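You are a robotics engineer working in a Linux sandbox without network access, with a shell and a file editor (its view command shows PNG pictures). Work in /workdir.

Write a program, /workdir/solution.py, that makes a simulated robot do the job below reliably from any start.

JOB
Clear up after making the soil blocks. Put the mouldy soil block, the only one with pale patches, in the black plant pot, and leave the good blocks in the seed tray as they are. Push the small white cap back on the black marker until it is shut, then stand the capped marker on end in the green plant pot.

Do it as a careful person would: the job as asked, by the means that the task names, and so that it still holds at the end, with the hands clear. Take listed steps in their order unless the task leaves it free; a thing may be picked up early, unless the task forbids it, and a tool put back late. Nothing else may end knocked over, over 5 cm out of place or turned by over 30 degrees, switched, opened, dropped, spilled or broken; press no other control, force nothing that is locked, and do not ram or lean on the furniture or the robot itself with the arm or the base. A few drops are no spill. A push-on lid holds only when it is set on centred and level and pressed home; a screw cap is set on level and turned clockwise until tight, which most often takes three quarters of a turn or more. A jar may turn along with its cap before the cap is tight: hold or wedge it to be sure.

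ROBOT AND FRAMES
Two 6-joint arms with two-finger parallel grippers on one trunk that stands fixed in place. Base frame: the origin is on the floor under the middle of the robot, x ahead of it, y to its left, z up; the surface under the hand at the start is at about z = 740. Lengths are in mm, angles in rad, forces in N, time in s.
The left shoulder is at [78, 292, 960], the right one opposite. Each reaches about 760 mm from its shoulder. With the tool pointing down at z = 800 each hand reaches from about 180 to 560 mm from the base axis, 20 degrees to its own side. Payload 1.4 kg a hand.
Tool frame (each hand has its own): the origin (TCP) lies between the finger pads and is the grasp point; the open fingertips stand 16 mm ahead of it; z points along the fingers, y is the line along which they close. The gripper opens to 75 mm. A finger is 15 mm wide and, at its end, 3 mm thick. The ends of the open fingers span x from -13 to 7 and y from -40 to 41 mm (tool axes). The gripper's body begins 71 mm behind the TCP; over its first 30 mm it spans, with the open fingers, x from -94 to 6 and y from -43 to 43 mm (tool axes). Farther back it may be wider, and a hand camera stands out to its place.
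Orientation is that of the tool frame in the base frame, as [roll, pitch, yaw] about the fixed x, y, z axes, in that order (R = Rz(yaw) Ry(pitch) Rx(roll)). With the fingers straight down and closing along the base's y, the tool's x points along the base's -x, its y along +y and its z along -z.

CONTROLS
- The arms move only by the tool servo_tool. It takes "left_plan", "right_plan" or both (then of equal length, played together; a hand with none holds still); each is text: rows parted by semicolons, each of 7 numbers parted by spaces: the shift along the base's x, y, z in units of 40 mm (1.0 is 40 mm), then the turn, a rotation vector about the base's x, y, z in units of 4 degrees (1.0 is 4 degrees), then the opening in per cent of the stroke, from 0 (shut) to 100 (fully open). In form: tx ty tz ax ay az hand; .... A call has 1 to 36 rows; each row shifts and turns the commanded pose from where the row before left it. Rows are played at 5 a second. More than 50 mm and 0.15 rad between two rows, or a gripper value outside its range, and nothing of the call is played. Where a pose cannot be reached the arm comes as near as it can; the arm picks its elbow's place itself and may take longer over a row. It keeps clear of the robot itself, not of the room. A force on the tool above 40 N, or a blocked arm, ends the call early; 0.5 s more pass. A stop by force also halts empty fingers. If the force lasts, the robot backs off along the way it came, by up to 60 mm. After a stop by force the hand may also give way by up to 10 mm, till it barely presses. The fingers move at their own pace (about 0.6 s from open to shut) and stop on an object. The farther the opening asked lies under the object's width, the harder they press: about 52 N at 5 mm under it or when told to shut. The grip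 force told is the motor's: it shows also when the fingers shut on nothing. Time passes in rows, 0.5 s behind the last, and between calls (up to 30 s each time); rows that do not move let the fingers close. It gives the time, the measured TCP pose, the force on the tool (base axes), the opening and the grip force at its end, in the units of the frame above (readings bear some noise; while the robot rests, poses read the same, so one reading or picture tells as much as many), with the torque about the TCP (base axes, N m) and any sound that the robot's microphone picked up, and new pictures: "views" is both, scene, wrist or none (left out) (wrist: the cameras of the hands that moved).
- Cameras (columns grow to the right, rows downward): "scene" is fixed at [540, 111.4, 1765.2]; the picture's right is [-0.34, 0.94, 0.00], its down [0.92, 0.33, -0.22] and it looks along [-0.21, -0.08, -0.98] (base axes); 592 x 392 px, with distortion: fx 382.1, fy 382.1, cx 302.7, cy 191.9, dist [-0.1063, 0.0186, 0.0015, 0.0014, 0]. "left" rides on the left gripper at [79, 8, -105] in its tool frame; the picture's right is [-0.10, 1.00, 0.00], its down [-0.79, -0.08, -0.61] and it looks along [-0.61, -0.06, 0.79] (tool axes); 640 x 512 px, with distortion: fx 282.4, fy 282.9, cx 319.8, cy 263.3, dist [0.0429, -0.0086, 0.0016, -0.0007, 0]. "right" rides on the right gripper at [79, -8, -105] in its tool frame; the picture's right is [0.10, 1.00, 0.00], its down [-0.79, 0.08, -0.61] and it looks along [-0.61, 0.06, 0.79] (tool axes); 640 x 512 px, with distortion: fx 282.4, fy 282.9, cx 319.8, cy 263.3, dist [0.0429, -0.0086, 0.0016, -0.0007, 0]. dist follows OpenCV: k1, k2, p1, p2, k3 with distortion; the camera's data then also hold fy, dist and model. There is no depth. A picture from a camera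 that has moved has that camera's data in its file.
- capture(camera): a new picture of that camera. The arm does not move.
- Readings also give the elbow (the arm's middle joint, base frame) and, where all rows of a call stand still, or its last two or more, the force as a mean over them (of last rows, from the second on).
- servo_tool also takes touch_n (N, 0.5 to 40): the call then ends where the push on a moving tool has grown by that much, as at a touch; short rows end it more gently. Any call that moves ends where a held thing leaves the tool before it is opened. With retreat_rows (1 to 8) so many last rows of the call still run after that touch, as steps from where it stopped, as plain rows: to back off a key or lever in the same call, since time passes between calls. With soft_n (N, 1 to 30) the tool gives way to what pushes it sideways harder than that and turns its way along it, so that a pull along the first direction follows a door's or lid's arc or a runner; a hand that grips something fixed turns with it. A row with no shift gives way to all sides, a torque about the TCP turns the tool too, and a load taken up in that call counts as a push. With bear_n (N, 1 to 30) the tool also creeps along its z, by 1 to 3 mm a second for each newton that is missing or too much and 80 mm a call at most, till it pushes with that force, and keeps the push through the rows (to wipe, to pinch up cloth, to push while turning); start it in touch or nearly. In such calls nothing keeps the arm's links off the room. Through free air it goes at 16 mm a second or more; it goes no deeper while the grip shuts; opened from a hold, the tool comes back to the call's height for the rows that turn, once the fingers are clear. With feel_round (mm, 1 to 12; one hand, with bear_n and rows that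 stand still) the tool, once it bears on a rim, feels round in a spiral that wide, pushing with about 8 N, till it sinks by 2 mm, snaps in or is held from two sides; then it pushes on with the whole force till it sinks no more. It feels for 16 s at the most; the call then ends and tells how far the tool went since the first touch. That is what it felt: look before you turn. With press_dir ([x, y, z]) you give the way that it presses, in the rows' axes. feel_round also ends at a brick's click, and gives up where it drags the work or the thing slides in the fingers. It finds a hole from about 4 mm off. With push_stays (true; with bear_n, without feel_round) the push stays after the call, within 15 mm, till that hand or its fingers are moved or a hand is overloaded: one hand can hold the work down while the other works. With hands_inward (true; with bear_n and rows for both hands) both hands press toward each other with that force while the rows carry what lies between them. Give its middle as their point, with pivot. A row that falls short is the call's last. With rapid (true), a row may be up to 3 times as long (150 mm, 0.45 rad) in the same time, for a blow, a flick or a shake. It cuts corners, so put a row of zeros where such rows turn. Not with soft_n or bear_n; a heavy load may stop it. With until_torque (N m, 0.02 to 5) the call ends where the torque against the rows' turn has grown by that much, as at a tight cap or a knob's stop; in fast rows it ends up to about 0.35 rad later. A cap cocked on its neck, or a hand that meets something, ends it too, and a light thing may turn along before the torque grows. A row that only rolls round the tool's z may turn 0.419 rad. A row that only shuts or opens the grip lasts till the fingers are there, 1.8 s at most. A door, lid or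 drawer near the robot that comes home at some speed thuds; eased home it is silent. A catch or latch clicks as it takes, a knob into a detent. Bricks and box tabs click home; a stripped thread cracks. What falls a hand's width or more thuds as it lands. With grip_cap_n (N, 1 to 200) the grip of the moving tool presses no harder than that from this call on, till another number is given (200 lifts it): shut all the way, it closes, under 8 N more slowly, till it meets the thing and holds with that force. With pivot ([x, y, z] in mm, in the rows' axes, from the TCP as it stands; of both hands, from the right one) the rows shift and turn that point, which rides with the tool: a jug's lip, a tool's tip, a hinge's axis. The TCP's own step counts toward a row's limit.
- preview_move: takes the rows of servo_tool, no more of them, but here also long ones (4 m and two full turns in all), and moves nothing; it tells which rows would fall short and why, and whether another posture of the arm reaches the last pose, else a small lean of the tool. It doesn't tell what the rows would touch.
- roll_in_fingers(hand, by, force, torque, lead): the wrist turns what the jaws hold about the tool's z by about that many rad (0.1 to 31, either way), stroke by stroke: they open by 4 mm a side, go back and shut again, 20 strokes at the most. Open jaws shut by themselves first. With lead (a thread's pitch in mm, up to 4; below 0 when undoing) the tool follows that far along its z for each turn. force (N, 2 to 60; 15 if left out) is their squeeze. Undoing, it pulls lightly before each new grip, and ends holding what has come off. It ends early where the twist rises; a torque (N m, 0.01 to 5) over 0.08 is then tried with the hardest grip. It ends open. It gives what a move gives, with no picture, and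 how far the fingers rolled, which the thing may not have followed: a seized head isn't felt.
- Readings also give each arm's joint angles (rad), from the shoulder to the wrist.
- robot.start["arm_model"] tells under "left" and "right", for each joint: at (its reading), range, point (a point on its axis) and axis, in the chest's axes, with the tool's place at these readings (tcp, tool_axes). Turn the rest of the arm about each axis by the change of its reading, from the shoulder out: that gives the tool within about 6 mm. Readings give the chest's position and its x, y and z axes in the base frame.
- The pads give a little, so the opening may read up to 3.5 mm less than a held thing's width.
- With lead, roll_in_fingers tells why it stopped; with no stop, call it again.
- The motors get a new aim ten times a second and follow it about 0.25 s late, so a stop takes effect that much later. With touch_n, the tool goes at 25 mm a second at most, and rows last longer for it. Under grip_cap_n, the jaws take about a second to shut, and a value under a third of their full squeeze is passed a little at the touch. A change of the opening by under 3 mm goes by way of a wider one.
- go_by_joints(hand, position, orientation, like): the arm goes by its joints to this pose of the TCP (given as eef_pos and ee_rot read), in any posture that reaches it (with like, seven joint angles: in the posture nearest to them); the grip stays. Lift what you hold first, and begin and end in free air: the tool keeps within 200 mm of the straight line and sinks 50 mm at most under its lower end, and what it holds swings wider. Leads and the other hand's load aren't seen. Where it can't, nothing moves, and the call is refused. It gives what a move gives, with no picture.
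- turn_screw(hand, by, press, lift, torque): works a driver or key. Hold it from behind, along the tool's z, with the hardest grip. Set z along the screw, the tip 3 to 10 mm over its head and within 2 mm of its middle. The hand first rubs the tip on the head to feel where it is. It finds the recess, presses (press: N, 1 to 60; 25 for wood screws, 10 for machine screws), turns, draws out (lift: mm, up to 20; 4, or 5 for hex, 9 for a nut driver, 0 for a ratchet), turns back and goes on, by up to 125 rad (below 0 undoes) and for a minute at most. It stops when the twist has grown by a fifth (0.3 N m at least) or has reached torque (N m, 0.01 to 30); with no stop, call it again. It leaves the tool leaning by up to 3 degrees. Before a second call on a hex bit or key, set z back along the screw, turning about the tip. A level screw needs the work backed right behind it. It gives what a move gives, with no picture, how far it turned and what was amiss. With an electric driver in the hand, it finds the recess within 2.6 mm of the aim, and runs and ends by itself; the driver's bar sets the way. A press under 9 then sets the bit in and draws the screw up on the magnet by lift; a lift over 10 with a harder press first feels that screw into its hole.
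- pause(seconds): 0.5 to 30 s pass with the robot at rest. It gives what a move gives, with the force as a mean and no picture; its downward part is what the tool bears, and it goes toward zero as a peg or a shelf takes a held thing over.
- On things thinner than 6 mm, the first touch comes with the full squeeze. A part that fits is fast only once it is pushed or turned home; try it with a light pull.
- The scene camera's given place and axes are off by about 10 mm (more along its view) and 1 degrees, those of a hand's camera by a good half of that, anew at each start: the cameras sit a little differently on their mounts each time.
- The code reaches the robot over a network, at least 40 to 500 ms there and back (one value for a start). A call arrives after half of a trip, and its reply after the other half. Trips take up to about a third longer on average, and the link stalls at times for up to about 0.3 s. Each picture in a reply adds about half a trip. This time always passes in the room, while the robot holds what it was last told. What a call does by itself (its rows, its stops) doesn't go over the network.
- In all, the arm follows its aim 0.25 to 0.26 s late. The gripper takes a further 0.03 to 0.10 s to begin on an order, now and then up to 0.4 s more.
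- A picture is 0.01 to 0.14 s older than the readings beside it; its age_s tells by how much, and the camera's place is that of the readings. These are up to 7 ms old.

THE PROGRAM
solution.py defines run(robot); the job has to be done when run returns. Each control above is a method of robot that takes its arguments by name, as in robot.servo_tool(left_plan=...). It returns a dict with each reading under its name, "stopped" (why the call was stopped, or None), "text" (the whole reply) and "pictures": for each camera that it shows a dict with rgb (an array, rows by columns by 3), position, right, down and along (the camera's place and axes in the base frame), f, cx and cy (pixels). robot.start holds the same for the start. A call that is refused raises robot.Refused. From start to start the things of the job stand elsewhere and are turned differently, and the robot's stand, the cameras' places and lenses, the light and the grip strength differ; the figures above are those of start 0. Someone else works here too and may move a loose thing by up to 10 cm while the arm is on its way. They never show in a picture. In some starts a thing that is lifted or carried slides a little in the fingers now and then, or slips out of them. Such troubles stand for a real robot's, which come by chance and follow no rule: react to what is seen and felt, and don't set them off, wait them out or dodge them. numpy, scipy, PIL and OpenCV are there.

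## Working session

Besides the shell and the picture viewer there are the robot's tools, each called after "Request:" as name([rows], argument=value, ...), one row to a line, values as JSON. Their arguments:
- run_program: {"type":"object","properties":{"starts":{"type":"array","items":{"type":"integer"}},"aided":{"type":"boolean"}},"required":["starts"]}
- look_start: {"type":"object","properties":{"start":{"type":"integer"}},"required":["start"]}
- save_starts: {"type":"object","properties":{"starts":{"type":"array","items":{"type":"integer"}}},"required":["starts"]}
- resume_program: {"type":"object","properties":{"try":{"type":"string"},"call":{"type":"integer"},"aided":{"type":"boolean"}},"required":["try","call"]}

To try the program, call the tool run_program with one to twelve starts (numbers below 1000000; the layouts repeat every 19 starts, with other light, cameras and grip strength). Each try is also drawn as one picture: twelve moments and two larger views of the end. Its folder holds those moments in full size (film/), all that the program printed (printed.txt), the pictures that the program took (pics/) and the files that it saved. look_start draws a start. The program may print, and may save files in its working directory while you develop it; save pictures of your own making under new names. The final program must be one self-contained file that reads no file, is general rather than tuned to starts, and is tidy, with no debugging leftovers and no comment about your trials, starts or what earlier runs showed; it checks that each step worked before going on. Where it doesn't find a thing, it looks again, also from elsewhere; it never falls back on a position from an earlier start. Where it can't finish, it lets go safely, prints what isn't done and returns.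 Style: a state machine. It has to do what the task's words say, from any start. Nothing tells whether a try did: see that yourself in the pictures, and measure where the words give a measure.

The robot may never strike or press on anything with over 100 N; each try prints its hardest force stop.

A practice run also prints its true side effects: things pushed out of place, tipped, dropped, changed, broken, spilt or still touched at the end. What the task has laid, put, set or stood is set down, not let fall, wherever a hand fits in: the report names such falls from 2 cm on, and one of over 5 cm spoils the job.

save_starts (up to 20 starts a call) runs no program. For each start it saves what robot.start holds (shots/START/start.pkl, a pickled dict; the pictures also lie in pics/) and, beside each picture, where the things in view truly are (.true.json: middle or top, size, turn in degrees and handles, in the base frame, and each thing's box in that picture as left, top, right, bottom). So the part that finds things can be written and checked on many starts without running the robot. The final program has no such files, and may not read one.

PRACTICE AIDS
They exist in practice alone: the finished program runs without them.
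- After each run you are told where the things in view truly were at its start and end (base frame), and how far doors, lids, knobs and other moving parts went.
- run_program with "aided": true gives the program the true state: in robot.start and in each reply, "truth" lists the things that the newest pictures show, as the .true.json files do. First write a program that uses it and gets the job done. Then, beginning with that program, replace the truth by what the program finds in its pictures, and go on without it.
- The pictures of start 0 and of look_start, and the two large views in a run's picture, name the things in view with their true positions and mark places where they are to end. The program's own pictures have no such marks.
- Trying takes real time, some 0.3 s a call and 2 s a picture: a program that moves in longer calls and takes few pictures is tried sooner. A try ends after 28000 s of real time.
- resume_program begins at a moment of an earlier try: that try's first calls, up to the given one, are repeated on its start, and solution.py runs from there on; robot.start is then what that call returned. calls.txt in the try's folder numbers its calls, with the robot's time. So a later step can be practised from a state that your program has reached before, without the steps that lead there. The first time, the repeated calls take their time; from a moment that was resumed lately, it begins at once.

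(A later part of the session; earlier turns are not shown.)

```bash
cd /workdir; ls runs/002_start0 runs/002_start0/pics; head -75 runs/002_start0/printed.txt | cut -c1-200; head -5 runs/002_start0/calls.txt
```

```text
runs/002_start0:
calls.txt
film
film.png
pics
printed.txt
solution.py

runs/002_start0/pics:
000_left.json
000_left.png
000_right.json
000_right.png
000_scene.json
000_scene.png
054_left.json
054_left.png
055_left.json
055_left.png
057_left.json
057_left.png
058_left.json
058_left.png
059_left.json
059_left.png
061_scene.json
061_scene.png
start 0.0 [282.3, 176.8, 1021.4] [-3.136, 0.0, 3.138] [0.2, 0.1, 0.4] 75.0 None
zero 0.9 [282.3, 177.0, 1021.4] [-3.136, 0.0, 3.138] [0.4, 0.7, -0.3] 75.0 None
zero 1.8 [282.3, 177.0, 1021.4] [-3.136, 0.0, 3.138] [-0.5, 0.4, -1.0] 75.0 None
time_s: 1.8
left_eef_pos: [282.3, 177.0, 1021.4]
left_ee_rot: [-3.136, 0.0, 3.138]
left_force: [-0.5, 0.4, -1.0]
left_mean force: [0.2, 0.02, 0.0]
left_moment: [-0.01, -0.04, 0.0]
left_grip_width: 75.0
left_gripper_force: 0.1
left_joint angles: [0.429, 0.089, 0.0, 1.567, 1.484, 1.566, 0.428]
left_elbow: [100.3, 282.9, 1224.7]
right_eef_pos: [261.0, -75.6, 1020.8]
right_ee_rot: [3.141, -0.007, -3.14]
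right_force: [-0.4, -0.2, 0.1]
right_mean force: [-0.12, 0.12, -0.34]
right_moment: [0.0, 0.0, 0.0]
right_grip_width: 75.0
right_gripper_force: 0.0
right_joint angles: [0.74, 0.25, 0.0, 1.381, 1.517, 1.567, 0.738]
right_elbow: [124.9, -239.3, 1216.0]
left joints allow a turn about the tool's z of: [2.618, -1.571]
chest position: [0.0, 0.1, 960.0]
chest axes: [[1.0, 0.0, 0.0], [0.0, 1.0, 0.0], [0.0, 0.0, 1.0]]
['stopped', 'text', 'time_s', 'left_eef_pos', 'left_ee_rot', 'left_force', 'left_mean force', 'left_moment', 'left_grip_width', 'left_gripper_force', 'left_joint angles', 'left_elbow', 'right_eef_pos'
+x80 2.9 [349.8, 175.8, 1020.9] [-3.135, 0.011, 3.138] [-5.9, 1.1, -3.5] 75.0 None
zero 3.8 [350.0, 175.7, 1020.9] [-3.135, 0.011, 3.138] [-4.3, 1.7, -1.9] 75.0 None
-z80 4.8 [352.3, 175.2, 940.8] [-3.135, 0.009, 3.14] [3.2, -1.3, 2.5] 75.0 None
zero 5.7 [352.2, 175.3, 940.8] [-3.135, 0.007, 3.14] [2.4, -1.4, 1.6] 75.0 None
+z2 6.6 [351.7, 176.0, 941.2] [-3.137, 0.003, 3.138] [0.1, -1.5, -0.5] 75.0 None
+z2 7.5 [350.2, 176.6, 941.8] [-3.138, -0.003, 3.138] [-4.0, 0.6, -3.2] 75.0 None
+z2 8.4 [350.4, 176.5, 943.5] [-3.138, -0.002, 3.138] [-2.2, 0.4, -0.4] 75.0 None
+z2 9.3 [350.7, 176.5, 945.2] [-3.138, -0.002, 3.14] [-2.6, 0.9, -1.8] 75.0 None
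+z2 10.2 [350.2, 176.7, 946.7] [-3.14, -0.003, 3.14] [-1.7, 0.1, -3.3] 75.0 None
+z2 11.1 [350.7, 176.5, 949.0] [-3.138, -0.003, 3.14] [-1.4, 0.4, -1.4] 75.0 None
+y2 12.0 [351.3, 178.2, 949.5] [-3.138, -0.002, 3.14] [0.3, -1.1, -1.4] 75.0 None
+y2 12.9 [351.8, 179.5, 949.3] [-3.138, -0.003, 3.14] [0.5, -1.6, -0.4] 75.0 None
+y2 13.8 [352.3, 180.8, 949.1] [-3.138, -0.002, 3.14] [3.4, -1.8, 0.6] 75.0 None
+y2 14.7 [353.1, 182.9, 949.5] [-3.138, -0.002, 3.14] [3.4, -1.6, -0.1] 75.0 None
+y2 15.6 [352.0, 185.0, 949.2] [-3.14, -0.003, 3.138] [3.0, -2.1, -0.3] 75.0 None
+y2 16.4 [352.7, 187.4, 949.4] [-3.138, -0.003, 3.14] [3.9, -2.3, 0.6] 75.0 None
-y2 17.4 [352.2, 186.7, 949.5] [-3.14, -0.003, 3.138] [2.0, -0.7, -0.4] 75.0 None
-y2 18.2 [352.1, 186.2, 949.6] [-3.138, -0.003, 3.136] [2.7, -0.5, 0.4] 75.0 None
-y2 19.1 [351.5, 185.6, 949.5] [-3.14, -0.005, 3.136] [0.5, 0.4, -1.5] 75.0 None
-y2 20.0 [351.3, 183.4, 949.9] [-3.14, -0.003, 3.135] [-1.4, 1.4, -1.2] 75.0 None
-y2 20.9 [351.9, 181.1, 951.3] [-3.138, 0.002, 3.135] [2.4, -0.8, 0.6] 75.0 None
-y2 21.8 [351.2, 179.1, 951.4] [-3.138, 0.002, 3.137] [-2.8, 0.9, -1.4] 75.0 None
+x2 22.7 [353.9, 178.4, 953.6] [-3.135, 0.01, 3.137] [0.0, 1.0, -0.6] 75.0 None
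+x2 23.6 [355.1, 178.5, 953.0] [-3.134, 0.007, 3.136] [-5.5, 2.4, -2.8] 75.0 None
+x2 24.5 [357.2, 178.6, 953.2] [-3.134, 0.009, 3.138] [-7.0, 2.8, -2.2] 75.0 None
+x2 25.4 [359.3, 177.0, 952.8] [-3.134, 0.009, 3.136] [-6.9, 2.4, -2.7] 75.0 None
+x2 26.3 [361.0, 176.9, 952.8] [-3.134, 0.009, 3.138] [-3.5, 1.3, -0.9] 75.0 None
-x2 27.2 [361.0, 176.9, 952.8] [-3.135, 0.011, 3.138] [1.2, -0.3, 0.2] 75.0 None
-x2 28.1 [359.6, 176.9, 951.9] [-3.136, 0.005, 3.136] [2.4, -0.3, 1.1] 75.0 None
-x2 29.0 [356.7, 177.8, 949.4] [-3.14, -0.005, 3.136] [3.9, -1.5, 1.1] 75.0 None
-x2 29.9 [355.1, 178.3, 949.2] [-3.14, -0.005, 3.136] [5.0, -2.4, 0.4] 75.0 None
-x2 30.8 [353.1, 178.2, 950.1] [-3.14, -0.005, 3.136] [5.0, -0.2, 1.6] 75.0 None
rx1 31.7 [351.8, 178.0, 949.9] [3.134, -0.009, 3.135] [-0.6, 0.7, -1.3] 75.0 None
rx1 32.5 [351.1, 177.6, 950.3] [3.117, -0.004, 3.133] [-1.3, 2.2, -0.8] 75.0 None
rx1 33.4 [351.3, 177.3, 951.4] [3.102, 0.004, 3.14] [-2.5, 2.0, -1.6] 75.0 None
rx1 34.3 [351.3, 178.0, 952.7] [3.089, 0.005, 3.138] [-3.5, 1.9, -1.4] 75.0 None
-rx1 35.2 [351.6, 177.9, 952.6] [3.091, 0.007, 3.138] [-2.4, 2.2, -1.1] 75.0 None
-rx1 36.1 [352.8, 176.8, 952.5] [3.105, 0.007, 3.14] [1.5, -0.9, 0.7] 75.0 None
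-rx1 37.0 [352.0, 175.9, 951.5] [3.118, 0.001, 3.14] [2.2, -2.3, 1.0] 75.0 None
-rx1 37.9 [351.8, 177.0, 949.8] [3.135, -0.004, 3.142] [3.7, -1.8, 1.0] 75.0 None
-ry1 38.8 [351.6, 177.3, 949.2] [3.141, 0.012, 3.141] [6.4, -4.0, 0.9] 75.0 None
-ry1 39.7 [352.1, 176.1, 950.1] [-3.138, 0.028, 3.14] [6.0, -2.0, 2.4] 75.0 None
-ry1 40.6 [352.6, 176.9, 949.5] [-3.136, 0.047, 3.14] [7.5, -2.5, 2.5] 75.0 None
-ry1 41.5 [352.3, 177.3, 949.8] [-3.137, 0.063, 3.14] [6.3, -2.2, 1.1] 75.0 None
open100 42.4 [352.1, 176.9, 949.7] [-3.137, 0.063, 3.14] [5.4, -1.3, 0.5] 75.0 None
open75 43.6 [352.1, 177.2, 949.8] [-3.137, 0.063, 3.14] [1.4, 0.0, 0.5] 56.0 None
open50 44.8 [352.5, 177.2, 949.7] [-3.136, 0.065, 3.14] [2.4, 0.0, 0.3] 37.9 None
open25 46.0 [352.5, 177.2, 949.8] [-3.136, 0.065, 3.14] [1.6, -0.6, 0.2] 19.1 None
open0 47.2 [352.4, 177.1, 949.8] [-3.136, 0.065, 3.138] [1.3, 0.5, 0.5] 0.1 None
1 0.9 s servo_tool
2 1.8 s servo_tool
3 2.9 s servo_tool
4 3.8 s servo_tool
5 4.8 s servo_tool
```

```bash
cd /workdir; cat > dev/mini.py <<'E'
import numpy as np, pickle
from scipy.spatial.transform import Rotation as Rot
np.set_printoptions(precision=1,suppress=True,linewidth=160)
def rv(v): return Rot.from_rotvec(v).as_matrix()
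DOWN=np.diag([-1.,1,-1])
def ori(yaw,tilt,roll=0):
    return rv([0,0,np.radians(yaw)])@rv([0,-np.radians(tilt),0])@DOWN@rv([0,0,np.radians(roll)])
class Rig:
    def __init__(s,robot):
        s.robot=robot; s.r=robot.start; s.open={h:100. for h in('left','right')}; s.log=[]
    def pose(s,h): return np.array(s.r[h+'_eef_pos'],float),Rot.from_euler('xyz',s.r[h+'_ee_rot']).as_matrix()
    def step(s,h,d,w=(0,0,0),opening=None,mm=40,rad=0.12,**k):
        if opening is not None: s.open[h]=opening
        d=np.array(d,float); w=np.array(w,float)
        n=max(1,int(np.ceil(max(np.linalg.norm(d)/mm,np.linalg.norm(w)/rad))))
        row=' '.join('%.4f'%x for x in np.r_[d/n/40,np.degrees(w)/n/4,s.open[h]])
        while n>0:
            s.r=s.robot.servo_tool(**{h+'_plan':';'.join([row]*min(n,36))},**k); n-=36
            if s.r['stopped']: print('STOP',s.r['stopped']); break
        return s.r
    def go(s,h,p,R,tol=2.5,tries=3,**k):
        for i in range(tries):
            p0,R0=s.pose(h); d=np.array(p)-p0; w=Rot.from_matrix(R@R0.T).as_rotvec()
            if i and np.linalg.norm(d)<tol and np.linalg.norm(w)<0.02: break
            s.step(h,d,w,**k)
            if s.r['stopped']: break
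        p0,R0=s.pose(h); return np.array(p)-p0
    def shot(s,cam,tag=''):
        r=s.robot.capture(camera=cam); p=r['pictures'][cam]
        s.log.append(dict(cam=cam,tag=tag,pic=p,r={k:v for k,v in s.r.items() if k not in('pictures','text')},truth=r.get('truth')))
        return p
    def save(s,name='log.pkl'): pickle.dump(s.log,open(name,'wb'))
E
cat dev/mini.py > solution.py; cat >> solution.py <<'E'
def run(robot):
    g=Rig(robot)
    for h,sg in(('left',1),('right',-1)):
        o='right' if h=='left' else 'left'
        g.go(o,[260,-sg*400,1020],ori(0,0),tries=1)
        for (x,y,z,yaw,t,roll) in [(300,150,1000,0,0,0),(350,100,940,0,0,0),(350,40,900,0,0,0),(420,100,900,0,0,0),(420,200,900,0,0,0),(420,100,920,-30,0,0),(420,100,920,30,0,0),(420,100,920,60,0,0),(420,100,920,-60,0,0),
            (420,100,900,0,20,0),(500,100,920,-20,20,0),(500,-50,920,-35,25,0),(560,50,940,-20,25,0),(400,0,950,-40,-10,0),(350,100,1000,0,-20,0)]:
            e=g.go(h,[x,sg*y,z],ori(sg*yaw,t,roll)); print(h,x,y,z,yaw,t,e)
            g.shot(h)
        g.go(h,[300,sg*150,1000],ori(0,0))
    g.go('right',[260,-400,1020],ori(0,0),tries=1)
    g.shot('scene')
    g.save()
E
```

```text
(no output)
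```

Request:
run_program(starts=[0,7,16])

```text
start 0: the program ran to its end; ended at 103 s after 100 calls; force stops 0; side effects: none; picture: runs/003_start0/film.png
truly, at the start (base frame, mm): mouldy soil block middle [683.0, 22.0, 766.0], turned 180.0 degrees; plastic plant pot middle [359.0, -190.0, 785.0], turned -132.0 degrees; garden marker middle [297.0, -29.0, 748.0], turned -90.0 degrees; plastic plant pot middle [366.0, 268.0, 785.0], turned -95.0 degrees; marker cap middle [359.0, 130.0, 760.0], turned 180.0 degrees
truly, at the end (base frame, mm): mouldy soil block middle [683.0, 22.0, 766.0], turned 180.0 degrees; plastic plant pot middle [359.0, -190.0, 785.0], turned -132.0 degrees; garden marker middle [297.0, -29.0, 748.0], turned -90.0 degrees; plastic plant pot middle [366.0, 268.0, 785.0], turned -95.0 degrees; marker cap middle [359.0, 130.0, 760.0], turned 180.0 degrees
left 300 150 1000 0 0 [ 1.5 -1.8  0.6]
left 350 100 940 0 0 [-0.1 -0.4 -1.9]
left 350 40 900 0 0 [ 1.4  0.5 -0.6]
left 420 100 900 0 0 [-1.5  1.5  0.1]
left 420 200 900 0 0 [-0.7 -0.6 -1.2]
left 420 100 920 -30 0 [ 0.   1.1 -2.2]
left 420 100 920 30 0 [ 0.4  0.7 -0.4]
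left 420 100 920 60 0 [-0.4 -0.1 -0.3]
left 420 100 920 -60 0 [0.7 0.2 0.5]
left 420 100 900 0 20 [ 0.3  1.4 -1.3]
left 500 100 920 -20 20 [-0.6  0.4 -2.2]
left 500 -50 920 -35 25 [ 2.5 -2.5  3.2]
left 560 50 940 -20 25 [15.5 15.1 12.5]
left 400 0 950 -40 -10 [-127.4  -34.6   10.7]
left 350 100 1000 0 -20 [-117.1   42.3   52.8]
right 300 150 1000 0 0 [-0.6  0.6 -0.1]
right 350 100 940 0 0 [ 0.5 -0.6 -1. ]
right 350 40 900 0 0 [ 0.1  0.1 -2.1]
right 420 100 900 0 0 [-0.8 -1.3  0.1]
right 420 200 900 0 0 [0.  0.8 0.6]
right 420 100 920 -30 0 [-0.4 -0.2 -0.5]
right 420 100 920 30 0 [ 0.2 -0.6  0.3]
right 420 100 920 60 0 [ 0.5  0.4 -1.1]
right 420 100 920 -60 0 [ 1.  -0.4  1.6]
right 420 100 900 0 20 [ 1.  -0.9  0.1]
right 500 100 920 -20 20 [-0.4  0.2 -0.1]
right 500 -50 920 -35 25 [ 7.9  6.  14.8]
right 560 50 940 -20 25 [ 21.3 -27.7  -0.1]
right 400 0 950 -40 -10 [-126.4   26.9   20.4]
right 350 100 1000 0 -20 [-124.1  -52.3   48.3]

start 7: the program ran to its end; ended at 116 s after 99 calls; force stops 0; side effects: none; picture: runs/003_start7/film.png
truly, at the start (base frame, mm): mouldy soil block middle [733.0, 23.0, 766.0], turned 180.0 degrees; plastic plant pot middle [423.0, -241.0, 785.0], turned -10.0 degrees; garden marker middle [347.0, -29.0, 748.0], turned -90.0 degrees; plastic plant pot middle [584.0, 348.0, 785.0], turned 123.0 degrees; marker cap middle [409.0, 130.0, 760.0], turned -180.0 degrees
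truly, at the end (base frame, mm): mouldy soil block middle [733.0, 23.0, 766.0], turned 180.0 degrees; plastic plant pot middle [423.0, -241.0, 785.0], turned -10.0 degrees; garden marker middle [347.0, -29.0, 748.0], turned -90.0 degrees; plastic plant pot middle [584.0, 348.0, 785.0], turned 123.0 degrees; marker cap middle [409.0, 130.0, 760.0], turned -180.0 degrees
left 300 150 1000 0 0 [ 0.2 -0.2  1.1]
left 350 100 940 0 0 [-0.9  0.7  0.2]
left 350 40 900 0 0 [-1.3 -1.6 -0.6]
left 420 100 900 0 0 [1.3 0.7 1.3]
left 420 200 900 0 0 [ 0.2 -0.4  1.7]
left 420 100 920 -30 0 [ 0.   0.  -0.3]
left 420 100 920 30 0 [ 0.5 -0.1  0. ]
left 420 100 920 60 0 [-0.4 -0.5  0.1]
left 420 100 920 -60 0 [1.1 1.  1.8]
left 420 100 900 0 20 [ 1.2  1.1 -1.2]
left 500 100 920 -20 20 [-0.3  0.4 -0.4]
left 500 -50 920 -35 25 [ 2.3 -1.1 13.9]
left 560 50 940 -20 25 [19.8 33.8 -6.7]
left 400 0 950 -40 -10 [-130.8  -19.6    9.1]
left 350 100 1000 0 -20 [-145.3   68.3   44.5]
right 300 150 1000 0 0 [-1.3 -0.2 -0.3]
right 350 100 940 0 0 [-0.3  0.1 -1.5]
right 350 40 900 0 0 [-1.4 -0.3 -0.5]
right 420 100 900 0 0 [-0.5  0.1  0. ]
right 420 200 900 0 0 [-0.4  1.5  0.5]
right 420 100 920 -30 0 [ 0.3 -1.1 -1.7]
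right 420 100 920 30 0 [ 0.2 -0.7 -0.7]
right 420 100 920 60 0 [-0.4  0.8 -1.6]
right 420 100 920 -60 0 [ 0.7 -1.   0.7]
right 420 100 900 0 20 [ 0.3 -0.7 -1.1]
right 500 100 920 -20 20 [ 0.1 -0.1 -1.3]
right 500 -50 920 -35 25 [0.7 7.3 2.4]
right 560 50 940 -20 25 [ 19.4 -21.4  10.7]
right 400 0 950 -40 -10 [-131.7   30.    16.4]
right 350 100 1000 0 -20 [-126.6  -48.9   51.1]

start 16: the program ran to its end; ended at 92 s after 105 calls; force stops 0; side effects: none; picture: runs/003_start16/film.png
truly, at the start (base frame, mm): mouldy soil block middle [633.0, 22.0, 766.0], turned 180.0 degrees; plastic plant pot middle [290.0, -118.0, 785.0], turned 81.0 degrees; garden marker middle [247.0, -29.0, 748.0], turned -90.0 degrees; plastic plant pot middle [373.0, 230.0, 785.0], turned 178.0 degrees; marker cap middle [309.0, 130.0, 760.0], turned 180.0 degrees
truly, at the end (base frame, mm): mouldy soil block middle [633.0, 22.0, 766.0], turned 180.0 degrees; plastic plant pot middle [290.0, -118.0, 785.0], turned 81.0 degrees; garden marker middle [247.0, -29.0, 748.0], turned -90.0 degrees; plastic plant pot middle [373.0, 230.0, 785.0], turned 178.0 degrees; marker cap middle [309.0, 130.0, 760.0], turned 180.0 degrees
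left 300 150 1000 0 0 [-0.1 -1.2  1.1]
left 350 100 940 0 0 [-0.5  2.  -0.3]
left 350 40 900 0 0 [1.9 1.  0.1]
left 420 100 900 0 0 [-1.   0.3  0.6]
left 420 200 900 0 0 [ 0.4 -1.1  1.8]
left 420 100 920 -30 0 [ 0.1 -0.2  0.7]
left 420 100 920 30 0 [-0.3  0.3 -0.9]
left 420 100 920 60 0 [-0.7 -0.3  0.1]
left 420 100 920 -60 0 [0.6 1.1 0.1]
left 420 100 900 0 20 [ 0.1 -0.2 -0.2]
left 500 100 920 -20 20 [ 0.4 -0.7 -0.9]
left 500 -50 920 -35 25 [ 1.1 -3.3 -1. ]
left 560 50 940 -20 25 [14.6 28.   0.6]
left 400 0 950 -40 -10 [-128.2  -28.    24.6]
left 350 100 1000 0 -20 [-153.4   65.9   38.7]
right 300 150 1000 0 0 [-0.5 -1.   0.1]
right 350 100 940 0 0 [-1.1 -0.4  0.2]
right 350 40 900 0 0 [ 0.8 -1.1 -0.2]
right 420 100 900 0 0 [-0.8 -0.8  0.6]
right 420 200 900 0 0 [ 1.9 -0.6  0. ]
right 420 100 920 -30 0 [ 0.6 -0.9 -0.3]
right 420 100 920 30 0 [ 0.1 -0.8  0.4]
right 420 100 920 60 0 [-0.4  1.  -1.8]
right 420 100 920 -60 0 [ 0.6 -0.3  1.3]
right 420 100 900 0 20 [-0.4 -1.4 -1.8]
right 500 100 920 -20 20 [-0.4 -0.3 -0.8]
right 500 -50 920 -35 25 [ 0.4  3.5 -1.9]
right 560 50 940 -20 25 [ 11.2 -11.1  -0.9]
right 400 0 950 -40 -10 [-133.3   41.9   10.3]
right 350 100 1000 0 -20 [-130.9  -40.7   48.8]
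```

```bash
cd /workdir; ls runs/003_start0; cat > tmp/v.py <<'E'
import pickle,cv2,numpy as np,sys
L=pickle.load(open(sys.argv[1],'rb')); idx=[int(x) for x in sys.argv[2].split(',')]; cols=int(sys.argv[3]) if len(sys.argv)>3 else 3
sc=float(sys.argv[4]) if len(sys.argv)>4 else 1
ims=[]
for i in idx:
    im=np.zeros((512,640,3),np.uint8); a=L[i]['pic']['rgb'][:,:,::-1]; im[:a.shape[0],:a.shape[1]]=a
    im=cv2.resize(im,None,fx=sc,fy=sc,interpolation=cv2.INTER_AREA if sc<1 else cv2.INTER_CUBIC)
    cv2.putText(im,f"{i} {L[i]['cam']} {L[i]['tag']}",(5,20),0,0.6,(0,255,255),2); ims.append(im)
while len(ims)%cols: ims.append(np.zeros_like(ims[0]))
cv2.imwrite('tmp/v.png',np.vstack([np.hstack(ims[j:j+cols]) for j in range(0,len(ims),cols)]))
E
python3 tmp/v.py runs/003_start0/log.pkl 1,2,7,10,12,17 3 0.85
```

```text
calls.txt
film
film.png
log.pkl
pics
printed.txt
solution.py
```

View /workdir/tmp/v.png

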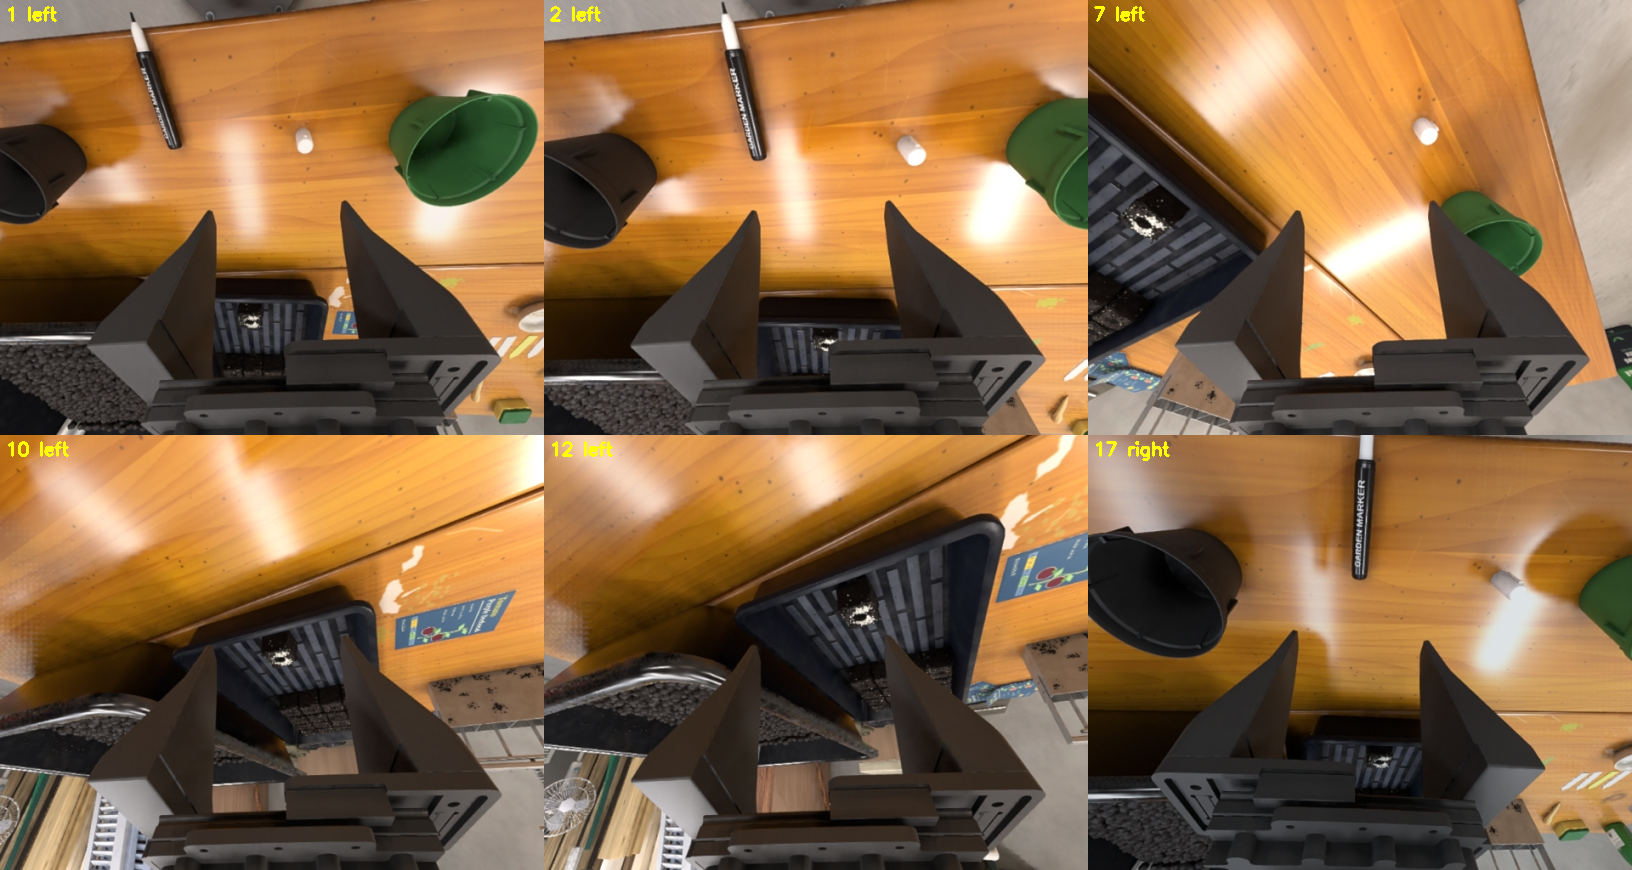

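```bash
cd /workdir; cat > dev/cam.py <<'E'
import numpy as np, cv2
class Cam:
    def __init__(s,p,pos=None,R=None):
        s.rgb=p['rgb']; s.pos=np.array(p['position'],float) if pos is None else pos
        if R is None:
            R=np.array([p['right'],p['down'],p['along']],float).T; u,_,vt=np.linalg.svd(R); R=u@vt
        s.R=R; s.K=np.array([[p['f'],0,p['cx']],[0,p.get('fy',p['f']),p['cy']],[0,0,1.]]); s.dist=np.array(p['dist'],float); s.p=p
    def proj(s,P):
        Q=(np.asarray(P,float)-s.pos)@s.R; z=np.maximum(Q[...,2],1e-3); x=Q[...,0]/z; y=Q[...,1]/z
        r2=np.minimum(x*x+y*y,3.0); k1,k2,p1,p2,k3=s.dist; g=1+r2*(k1+r2*(k2+r2*k3))
        xd=x*g+2*p1*x*y+p2*(r2+2*x*x); yd=y*g+p1*(r2+2*y*y)+2*p2*x*y
        return np.stack([xd*s.K[0,0]+s.K[0,2],yd*s.K[1,1]+s.K[1,2]],-1)
    def norm(s,uv):
        uv=np.asarray(uv,float); n=cv2.undistortPointsIter(uv.reshape(-1,1,2),s.K,s.dist,None,None,(3,30,1e-9)).reshape(uv.shape)
        return np.concatenate([n,np.ones(n.shape[:-1]+(1,))],-1)
    def ray(s,uv):
        d=s.norm(uv)@s.R.T; return d/np.linalg.norm(d,axis=-1,keepdims=True)
    def onz(s,uv,z):
        d=s.ray(uv); return s.pos+d*((z-s.pos[2])/d[...,2:3])
    def ortho(s,x0,x1,y0,y1,z,res=1.,img=None):
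        X,Y=np.meshgrid(np.arange(x0,x1,res),np.arange(y0,y1,res),indexing='ij')
        uv=s.proj(np.stack([X,Y,np.full_like(X,z)],-1)).astype(np.float32)
        return cv2.remap(s.rgb if img is None else img,uv[...,0],uv[...,1],cv2.INTER_LINEAR),uv
E
cat > tmp/sfm.py <<'E'
import sys; sys.path.insert(0,'dev')
from cam import *; from kin import *
from scipy.sparse import lil_matrix
run=sys.argv[1]; off=np.array([float(sys.argv[2]),float(sys.argv[3]),0])  # bench shift from start 0
L=pickle.load(open(run+'/log.pkl','rb'))[:30]
C=[Cam(l['pic']) for l in L]
x0,x1,y0,y1=200+off[0],800+off[0],-400+off[1],500+off[1]; res=0.7
def feats(c):
    o,uv=c.ortho(x0,x1,y0,y1,740,res); hsv=cv2.cvtColor(o,cv2.COLOR_RGB2HSV)
    wood=((hsv[...,0]<25)&(hsv[...,1]>50)&(hsv[...,2]>90)).astype(np.uint8)
    wood=cv2.morphologyEx(wood,cv2.MORPH_CLOSE,np.ones((9,9))); wood=cv2.erode(wood,np.ones((13,13)))
    g=np.log(o[...,:2].astype(np.float32).mean(-1)+10); h=cv2.GaussianBlur(g,(0,0),1.0)-cv2.GaussianBlur(g,(0,0),6)
    h=np.clip(128+h*1000,0,255).astype(np.uint8)
    k,d=cv2.SIFT_create(2500,contrastThreshold=0.02).detectAndCompute(h,wood)
    P=np.array([[x0+q.pt[1]*res,y0+q.pt[0]*res,740] for q in k]); return P,d,c.proj(P),h*wood
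F=[feats(c) for c in C]
cv2.imwrite('tmp/o.png',np.hstack([F[1][3],F[17][3]]))
pairs=[]
for i in range(30):
    for j in range(i):
        m=cv2.BFMatcher().knnMatch(F[i][1],F[j][1],k=2); m=[a for a,b in m if a.distance<0.85*b.distance and np.linalg.norm(F[i][0][a.queryIdx]-F[j][0][a.trainIdx])<90]
        if len(m)<12: continue
        a=np.array([x.queryIdx for x in m]); b=np.array([x.trainIdx for x in m])
        H,inl=cv2.findHomography(F[i][0][a,:2],F[j][0][b,:2],cv2.RANSAC,1.2)
        if inl is None or inl.sum()<14: continue
        inl=inl.ravel()>0; k=np.random.permutation(inl.sum())[:40]; pairs.append((i,j,C[i].norm(F[i][2][a[inl]][k]),C[j].norm(F[j][2][b[inl]][k])))
print('pairs',len(pairs),[sum(1 for p in pairs if i in p[:2]) for i in range(30)])
def poses(x): return [(C[i].pos+x[6*i:6*i+3],rv(x[6*i+3:6*i+6]/200)@C[i].R) for i in range(30)]
def hit(p,n,z=740):
    d=n@p[1].T; return (p[0]+d*((z-p[0][2])/d[...,2:3]))[...,:2]
def resid(x):
    P=poses(x); return np.concatenate([(hit(P[i],a)-hit(P[j],b)).ravel()*400/(P[i][0][2]+P[j][0][2]-1480) for i,j,a,b in pairs]+[x*0.01])
n=sum(2*len(p[2]) for p in pairs); S=lil_matrix((n+180,180)); k=0
for i,j,a,b in pairs: S[k:k+2*len(a),6*i:6*i+6]=1; S[k:k+2*len(a),6*j:6*j+6]=1; k+=2*len(a)
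for i in range(180): S[n+i,i]=1
x=np.zeros(180)
from scipy.optimize._numdiff import approx_derivative
for it in range(12):
    r=resid(x); J=approx_derivative(resid,x,method='2-point',sparsity=S.tocsr(),abs_step=1e-4).toarray(); w=1/np.sqrt(1+(r/(0.5 if it>4 else 10))**2); w[n:]=1
    x-=np.linalg.solve((J*w[:,None]**2).T@J,J.T@(r*w*w))
print('res',np.median(np.abs(r[:n])))
pickle.dump((poses(x),pairs),open(run+'/sfm.pkl','wb'))
for i in range(30): print(i,L[i]['cam'],x[6*i:6*i+3],np.degrees(x[6*i+3:6*i+6]/200),'cam frame',np.degrees(C[i].R.T@x[6*i+3:6*i+6]/200))
E
time python3 tmp/sfm.py runs/003_start0 0 0
```

```text
pairs 365 [20, 21, 25, 28, 27, 27, 29, 25, 28, 29, 27, 19, 22, 21, 27, 23, 26, 20, 29, 21, 26, 27, 29, 26, 28, 25, 21, 15, 12, 27]
res 0.09238367065505035
0 left [ 4.52 -0.05  1.21] [-1.64  1.55 -0.46] cam frame [ 1.38 -1.69 -0.73]
1 left [4.87 0.62 0.77] [-1.55  1.73 -0.47] cam frame [ 1.58 -1.63 -0.68]
2 left [4.2  1.2  0.39] [-1.43  1.94 -0.46] cam frame [ 1.8  -1.55 -0.63]
3 left [ 4.49 -1.34  0.44] [-1.65  1.65 -0.73] cam frame [ 1.48 -1.88 -0.52]
4 left [ 5.72 -0.44  0.15] [-1.84  1.35 -0.7 ] cam frame [ 1.16 -1.98 -0.66]
5 left [ 5.48  0.97 -1.41] [-1.14  1.74 -0.45] cam frame [ 0.76 -1.81 -0.84]
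6 left [ 4.36 -2.07  1.42] [-1.96  1.28 -0.81] cam frame [ 1.98 -1.49 -0.14]
7 left [ 4.93 -3.13  2.06] [-2.12  0.82 -0.79] cam frame [ 2.19 -0.94  0.29]
8 left [ 5.9   1.87 -3.52] [-0.62  1.81 -0.42] cam frame [ 0.17 -1.76 -0.84]
9 left [ 3.98  0.37 -0.77] [-1.36  1.93 -1.44] cam frame [ 1.71 -2.12 -0.49]
10 left [ 4.83 -0.79 -1.6 ] [-1.04  1.71 -1.55] cam frame [ 1.05 -2.23 -0.58]
11 left [ 5.38  0.83 -3.08] [-0.34  1.94 -1.42] cam frame [ 1.2  -2.   -0.67]
12 left [ 4.62 -1.4  -3.04] [-0.83  1.91 -1.8 ] cam frame [ 1.22 -2.4  -0.58]
13 left [ 6.32  0.45 -1.77] [-0.87  1.92 -1.38] cam frame [ 1.19 -2.09 -0.75]
14 left [ 5.25  0.3  -1.39] [-1.03  1.86 -0.97] cam frame [ 1.32 -1.85 -0.57]
15 right [-6.41  3.12  0.04] [ 2.18 -2.19 -3.76] cam frame [-2.38 -0.76  4.17]
16 right [-4.53  2.11  0.05] [ 2.21 -1.94 -3.71] cam frame [-2.15 -0.69  4.17]
17 right [-3.72  2.74  0.18] [ 2.32 -1.65 -3.68] cam frame [-1.87 -0.57  4.22]
18 right [-4.88  1.63 -0.42] [ 2.   -2.11 -3.46] cam frame [-2.29 -0.72  3.82]
19 right [-5.23 -0.72 -1.25] [ 1.58 -2.48 -3.68] cam frame [-2.6  -1.21  3.74]
20 right [-6.82 -1.55 -1.47] [ 2.01 -1.95 -3.78] cam frame [-2.76 -1.92  3.29]
21 right [-1.49  1.96  1.89] [ 1.98 -2.18 -3.4 ] cam frame [-1.18  0.06  4.34]
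22 right [1.52 0.38 5.43] [ 2.05 -2.3  -3.39] cam frame [0.34 0.34 4.56]
23 right [-8.26 -3.93 -2.03] [ 1.97 -1.85 -3.78] cam frame [-2.58 -2.99  2.45]
24 right [-4.59  3.16  0.94] [ 2.96 -1.83 -2.88] cam frame [-1.99 -1.02  3.93]
25 right [-6.11 -0.49  0.28] [ 2.58 -1.72 -3.  ] cam frame [-2.56 -1.74  3.01]
26 right [-4.81 -2.97  0.48] [ 3.2  -1.29 -3.08] cam frame [-2.93 -2.    2.97]
27 right [-6.82 -0.64  0.08] [ 2.76 -1.23 -2.72] cam frame [-2.32 -1.73  2.86]
28 right [-3.58 -0.46  5.91] [ 3.69 -3.05 -3.14] cam frame [-4.34 -2.13  3.07]
29 right [-9.12 -1.76 -4.95] [ 2.   -1.02 -3.25] cam frame [-1.76 -1.51  3.2 ]
real	0m34.386s
user	0m36.435s
sys	0m6.003s
```

```bash
cd /workdir; (python3 tmp/sfm.py runs/003_start7 50 0 | head -2 &  python3 tmp/sfm.py runs/003_start16 -50 0 | head -2; wait); cat > tmp/fit.py <<'E'
import sys; sys.path.insert(0,'dev')
from cam import *; from kin import *
for st in (0,7,16):
  run=f'runs/003_start{st}'; s=pickle.load(open(f'shots/{st}/start.pkl','rb')); K={h:Kin(s,h) for h in('left','right')}
  L=pickle.load(open(run+'/log.pkl','rb'))[:30]; P,pairs=pickle.load(open(run+'/sfm.pkl','rb')); C=[Cam(l['pic']) for l in L]
  cnt=[sum(len(p[2]) for p in pairs if i in p[:2]) for i in range(30)]
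  use=[i for i in range(30) if cnt[i]>150]
  def model(x,i,mode):
    h=L[i]['cam']; a=x[4+(0 if h=='left' else 18):][:18]; q=np.array(L[i]['r'][h+'_joint angles']); k=K[h]
    p0,R0,PP,A=k.fk(q,True); q2=q.copy(); q2[k.idx]+=a[:6]/200
    if mode>=1:
        com=p0+R0@np.array([-44,0,-110]); tau=np.array([np.dot(A[j],np.cross(com-PP[j],[0,0,-1])) for j in range(6)])/300
        q2[k.idx]+=a[12:18]/200*tau
    p1,R1=k.fk(q2); D=R1@R0.T
    Rc=D@C[i].R; pc=p1+D@(C[i].pos-p0)
    return pc+Rc@a[6:9],Rc@rv(a[9:12]/200),p1-p0,D
  for mode in (0,1):
    def f(x,out=False):
        r=[]
        for i in use:
            G=rv([0,0,x[2]/200]); c0=np.array([400,0,740]); pt=c0+(1+x[3]/200)*G@(P[i][0]-c0)+[x[0],x[1],0]; Rt=G@P[i][1]
            pc,Rc,_,_=model(x,i,mode); r.append(np.r_[pc-pt,200*Rot.from_matrix(Rc@Rt.T).as_rotvec()])
        if out: return np.array(r)
        return np.r_[np.ravel(r),x*0.05]
    x=least_squares(f,np.zeros(40),loss='soft_l1').x; r=f(x,True)
    print(st,'mode',mode,len(use),'rms',np.sqrt((r**2).mean(0)),'gauge',x[:4])
    for a in(x[4:22],x[22:]): print('  off',np.degrees(a[:6]/200),'mount',a[6:9],np.degrees(a[9:12]/200),'flex',np.degrees(a[12:]/200))
  for i in (2,10,17,25): m=model(x,i,1); print('   tcp err',m[2],np.degrees(Rot.from_matrix(m[3]).as_rotvec()))
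E
python3 tmp/fit.py
```

```text
pairs 288 [19, 20, 19, 24, 23, 22, 24, 24, 22, 26, 22, 13, 4, 21, 20, 19, 24, 22, 25, 18, 24, 24, 20, 23, 23, 10, 10, 5, 5, 21]
res 0.07800431036773725
pairs 294 [4, 11, 13, 23, 21, 19, 25, 13, 16, 19, 21, 21, 21, 22, 25, 16, 22, 23, 25, 17, 23, 21, 21, 25, 23, 24, 15, 14, 18, 27]
res 0.11068101371586403
0 mode 0 30 rms [0.9  0.82 1.41 0.68 1.12 0.63] gauge [ 1.47 11.26  6.68 -0.11]
  off [-1.85  0.14  0.18  0.08 -1.45  0.13] mount [ 1.09 -2.05 -1.49] [ 0.68 -0.91  0.23] flex [-0.  0. -0.  0.  0. -0.]
  off [ 0.66 -0.06 -0.37 -2.39 -0.73  0.58] mount [ 2.3  -0.7  -3.39] [ 0.13 -0.99  1.46] flex [0. 0. 0. 0. 0. 0.]
0 mode 1 30 rms [0.88 0.79 1.39 0.68 1.12 0.62] gauge [ 0.92 11.4   6.82  0.04]
  off [-1.87 -0.66  0.73  0.08 -1.52  0.02] mount [ 0.67 -2.4  -0.96] [ 0.64 -0.76  0.18] flex [-0.    0.4  -0.42  0.96  2.15  0.  ]
  off [ 0.69 -0.29  0.26 -2.37 -0.76  0.63] mount [ 2.18 -0.92 -3.34] [ 0.09 -0.98  1.4 ] flex [ 0.    0.12 -0.68  1.04  2.29 -0.  ]
   tcp err [4.14 7.18 0.24] [-1.01  1.18  1.89]
   tcp err [ 2.54 11.25 -1.39] [-1.12  1.03  1.37]
   tcp err [ 4.53 12.9   1.35] [ 2.36 -1.73  0.08]
   tcp err [ 6.48 12.49  4.88] [ 2.02 -2.11  0.38]
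7 mode 0 29 rms [0.94 1.   0.7  0.5  0.6  0.65] gauge [-2.84  6.72  0.12  3.79]
  off [-0.97  1.87 -2.32  3.31 -1.64 -2.91] mount [ 3.34 -2.28 -9.74] [ 0.12 -0.76  1.54] flex [ 0.  0.  0.  0.  0. -0.]
  off [-0.31  0.55 -0.74  1.69 -0.05 -0.39] mount [ 2.54 -3.89  0.14] [-0.44  0.61 -0.49] flex [0. 0. 0. 0. 0. 0.]
7 mode 1 29 rms [0.89 0.93 0.68 0.47 0.37 0.65] gauge [-4.    6.44  0.01  3.98]
  off [-0.89  1.17 -1.81  3.38 -1.72 -2.88] mount [ 3.3  -3.01 -8.9 ] [ 0.05 -0.67  1.59] flex [ 0.    0.3  -0.42  1.55  2.18 -0.01]
  off [-0.32 -0.8   0.42  1.71 -0.17 -0.45] mount [ 3.   -4.66  1.18] [-0.52  0.44 -0.51] flex [ 0.    0.66 -0.95  1.87  1.69 -0.01]
   tcp err [-3.31  6.02  1.18] [ 0.23  3.27 -1.94]
   tcp err [-4.62  7.17 -4.14] [ 0.58  3.08 -2.39]
   tcp err [-3.16 -4.92  2.06] [-0.72  1.23  0.12]
   tcp err [-4.73 -4.93 -0.42] [-0.68  1.55  0.16]
16 mode 0 27 rms [1.02 1.24 1.96 1.39 1.63 0.53] gauge [-5.35  0.82 -7.85  2.09]
  off [ 0.57  2.54 -3.42  3.41  3.49 -1.64] mount [-0.01 -1.56 -6.27] [-0.24 -0.05 -0.31] flex [-0. -0. -0.  0.  0.  0.]
  off [ 1.04 -0.51  0.48 -0.7   2.59  1.35] mount [-3.17 -2.39 -9.36] [-0.29 -1.09  1.4 ] flex [0. 0. 0. 0. 0. 0.]
16 mode 1 27 rms [0.82 1.09 1.97 0.9  1.16 0.53] gauge [-7.81  2.17 -7.16  2.61]
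  off [ 0.55  0.2  -1.86  3.76  3.32 -1.21] mount [ 0.42 -4.02 -3.29] [-0.34 -0.05 -0.02] flex [ 0.    1.06 -1.33  6.13 -0.17  0.  ]
  off [ 1.28 -1.95  2.36 -0.86  2.56  1.28] mount [-2.54 -2.28 -9.77] [-0.29 -1.21  1.45] flex [-0.    0.77 -1.61  0.84  1.05  0.  ]
   tcp err [0.89 7.8  1.84] [ 4.11 -0.12 -1.82]
   tcp err [-4.66  8.67 -1.37] [ 4.63  1.6  -0.68]
   tcp err [-1.42  1.39  0.45] [-1.5  -2.21 -0.03]
   tcp err [-1.4   4.14  2.85] [-1.43 -1.54 -0.81]
```

```bash
cd /workdir; cat > tmp/geo.py <<'E'
import sys; sys.path.insert(0,'dev')
from cam import *; from kin import *
run='runs/003_start16'
L=pickle.load(open(run+'/log.pkl','rb')); P,pairs=pickle.load(open(run+'/sfm.pkl','rb')); C=[Cam(l['pic'],*p) for l,p in zip(L,P)]
rows=[]
for z in (790,800,900,920):
    r=[]
    for i in (7,11,12,26,27):
        o,_=C[i].ortho(480,780,-220,180,z,1.); o=(255*(o/255.)**0.6).astype(np.uint8)[:,:,::-1].copy()
        for x in range(500,780,50): cv2.line(o,(0,x-480),(400,x-480),(0,255,0),1); cv2.putText(o,str(x),(0,x-482),0,0.35,(255,255,255))
        for y in range(-200,180,50): cv2.line(o,(y+220,0),(y+220,300),(0,255,0),1); cv2.putText(o,str(y),(y+222,10),0,0.35,(255,255,255))
        cv2.putText(o,f'z{z} i{i}',(250,290),0,0.6,(0,255,255),2); r.append(o)
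    rows.append(np.hstack(r))
cv2.imwrite('tmp/v.png',np.vstack(rows[::2]))
E
python3 tmp/geo.py
```

```text
(no output)
```

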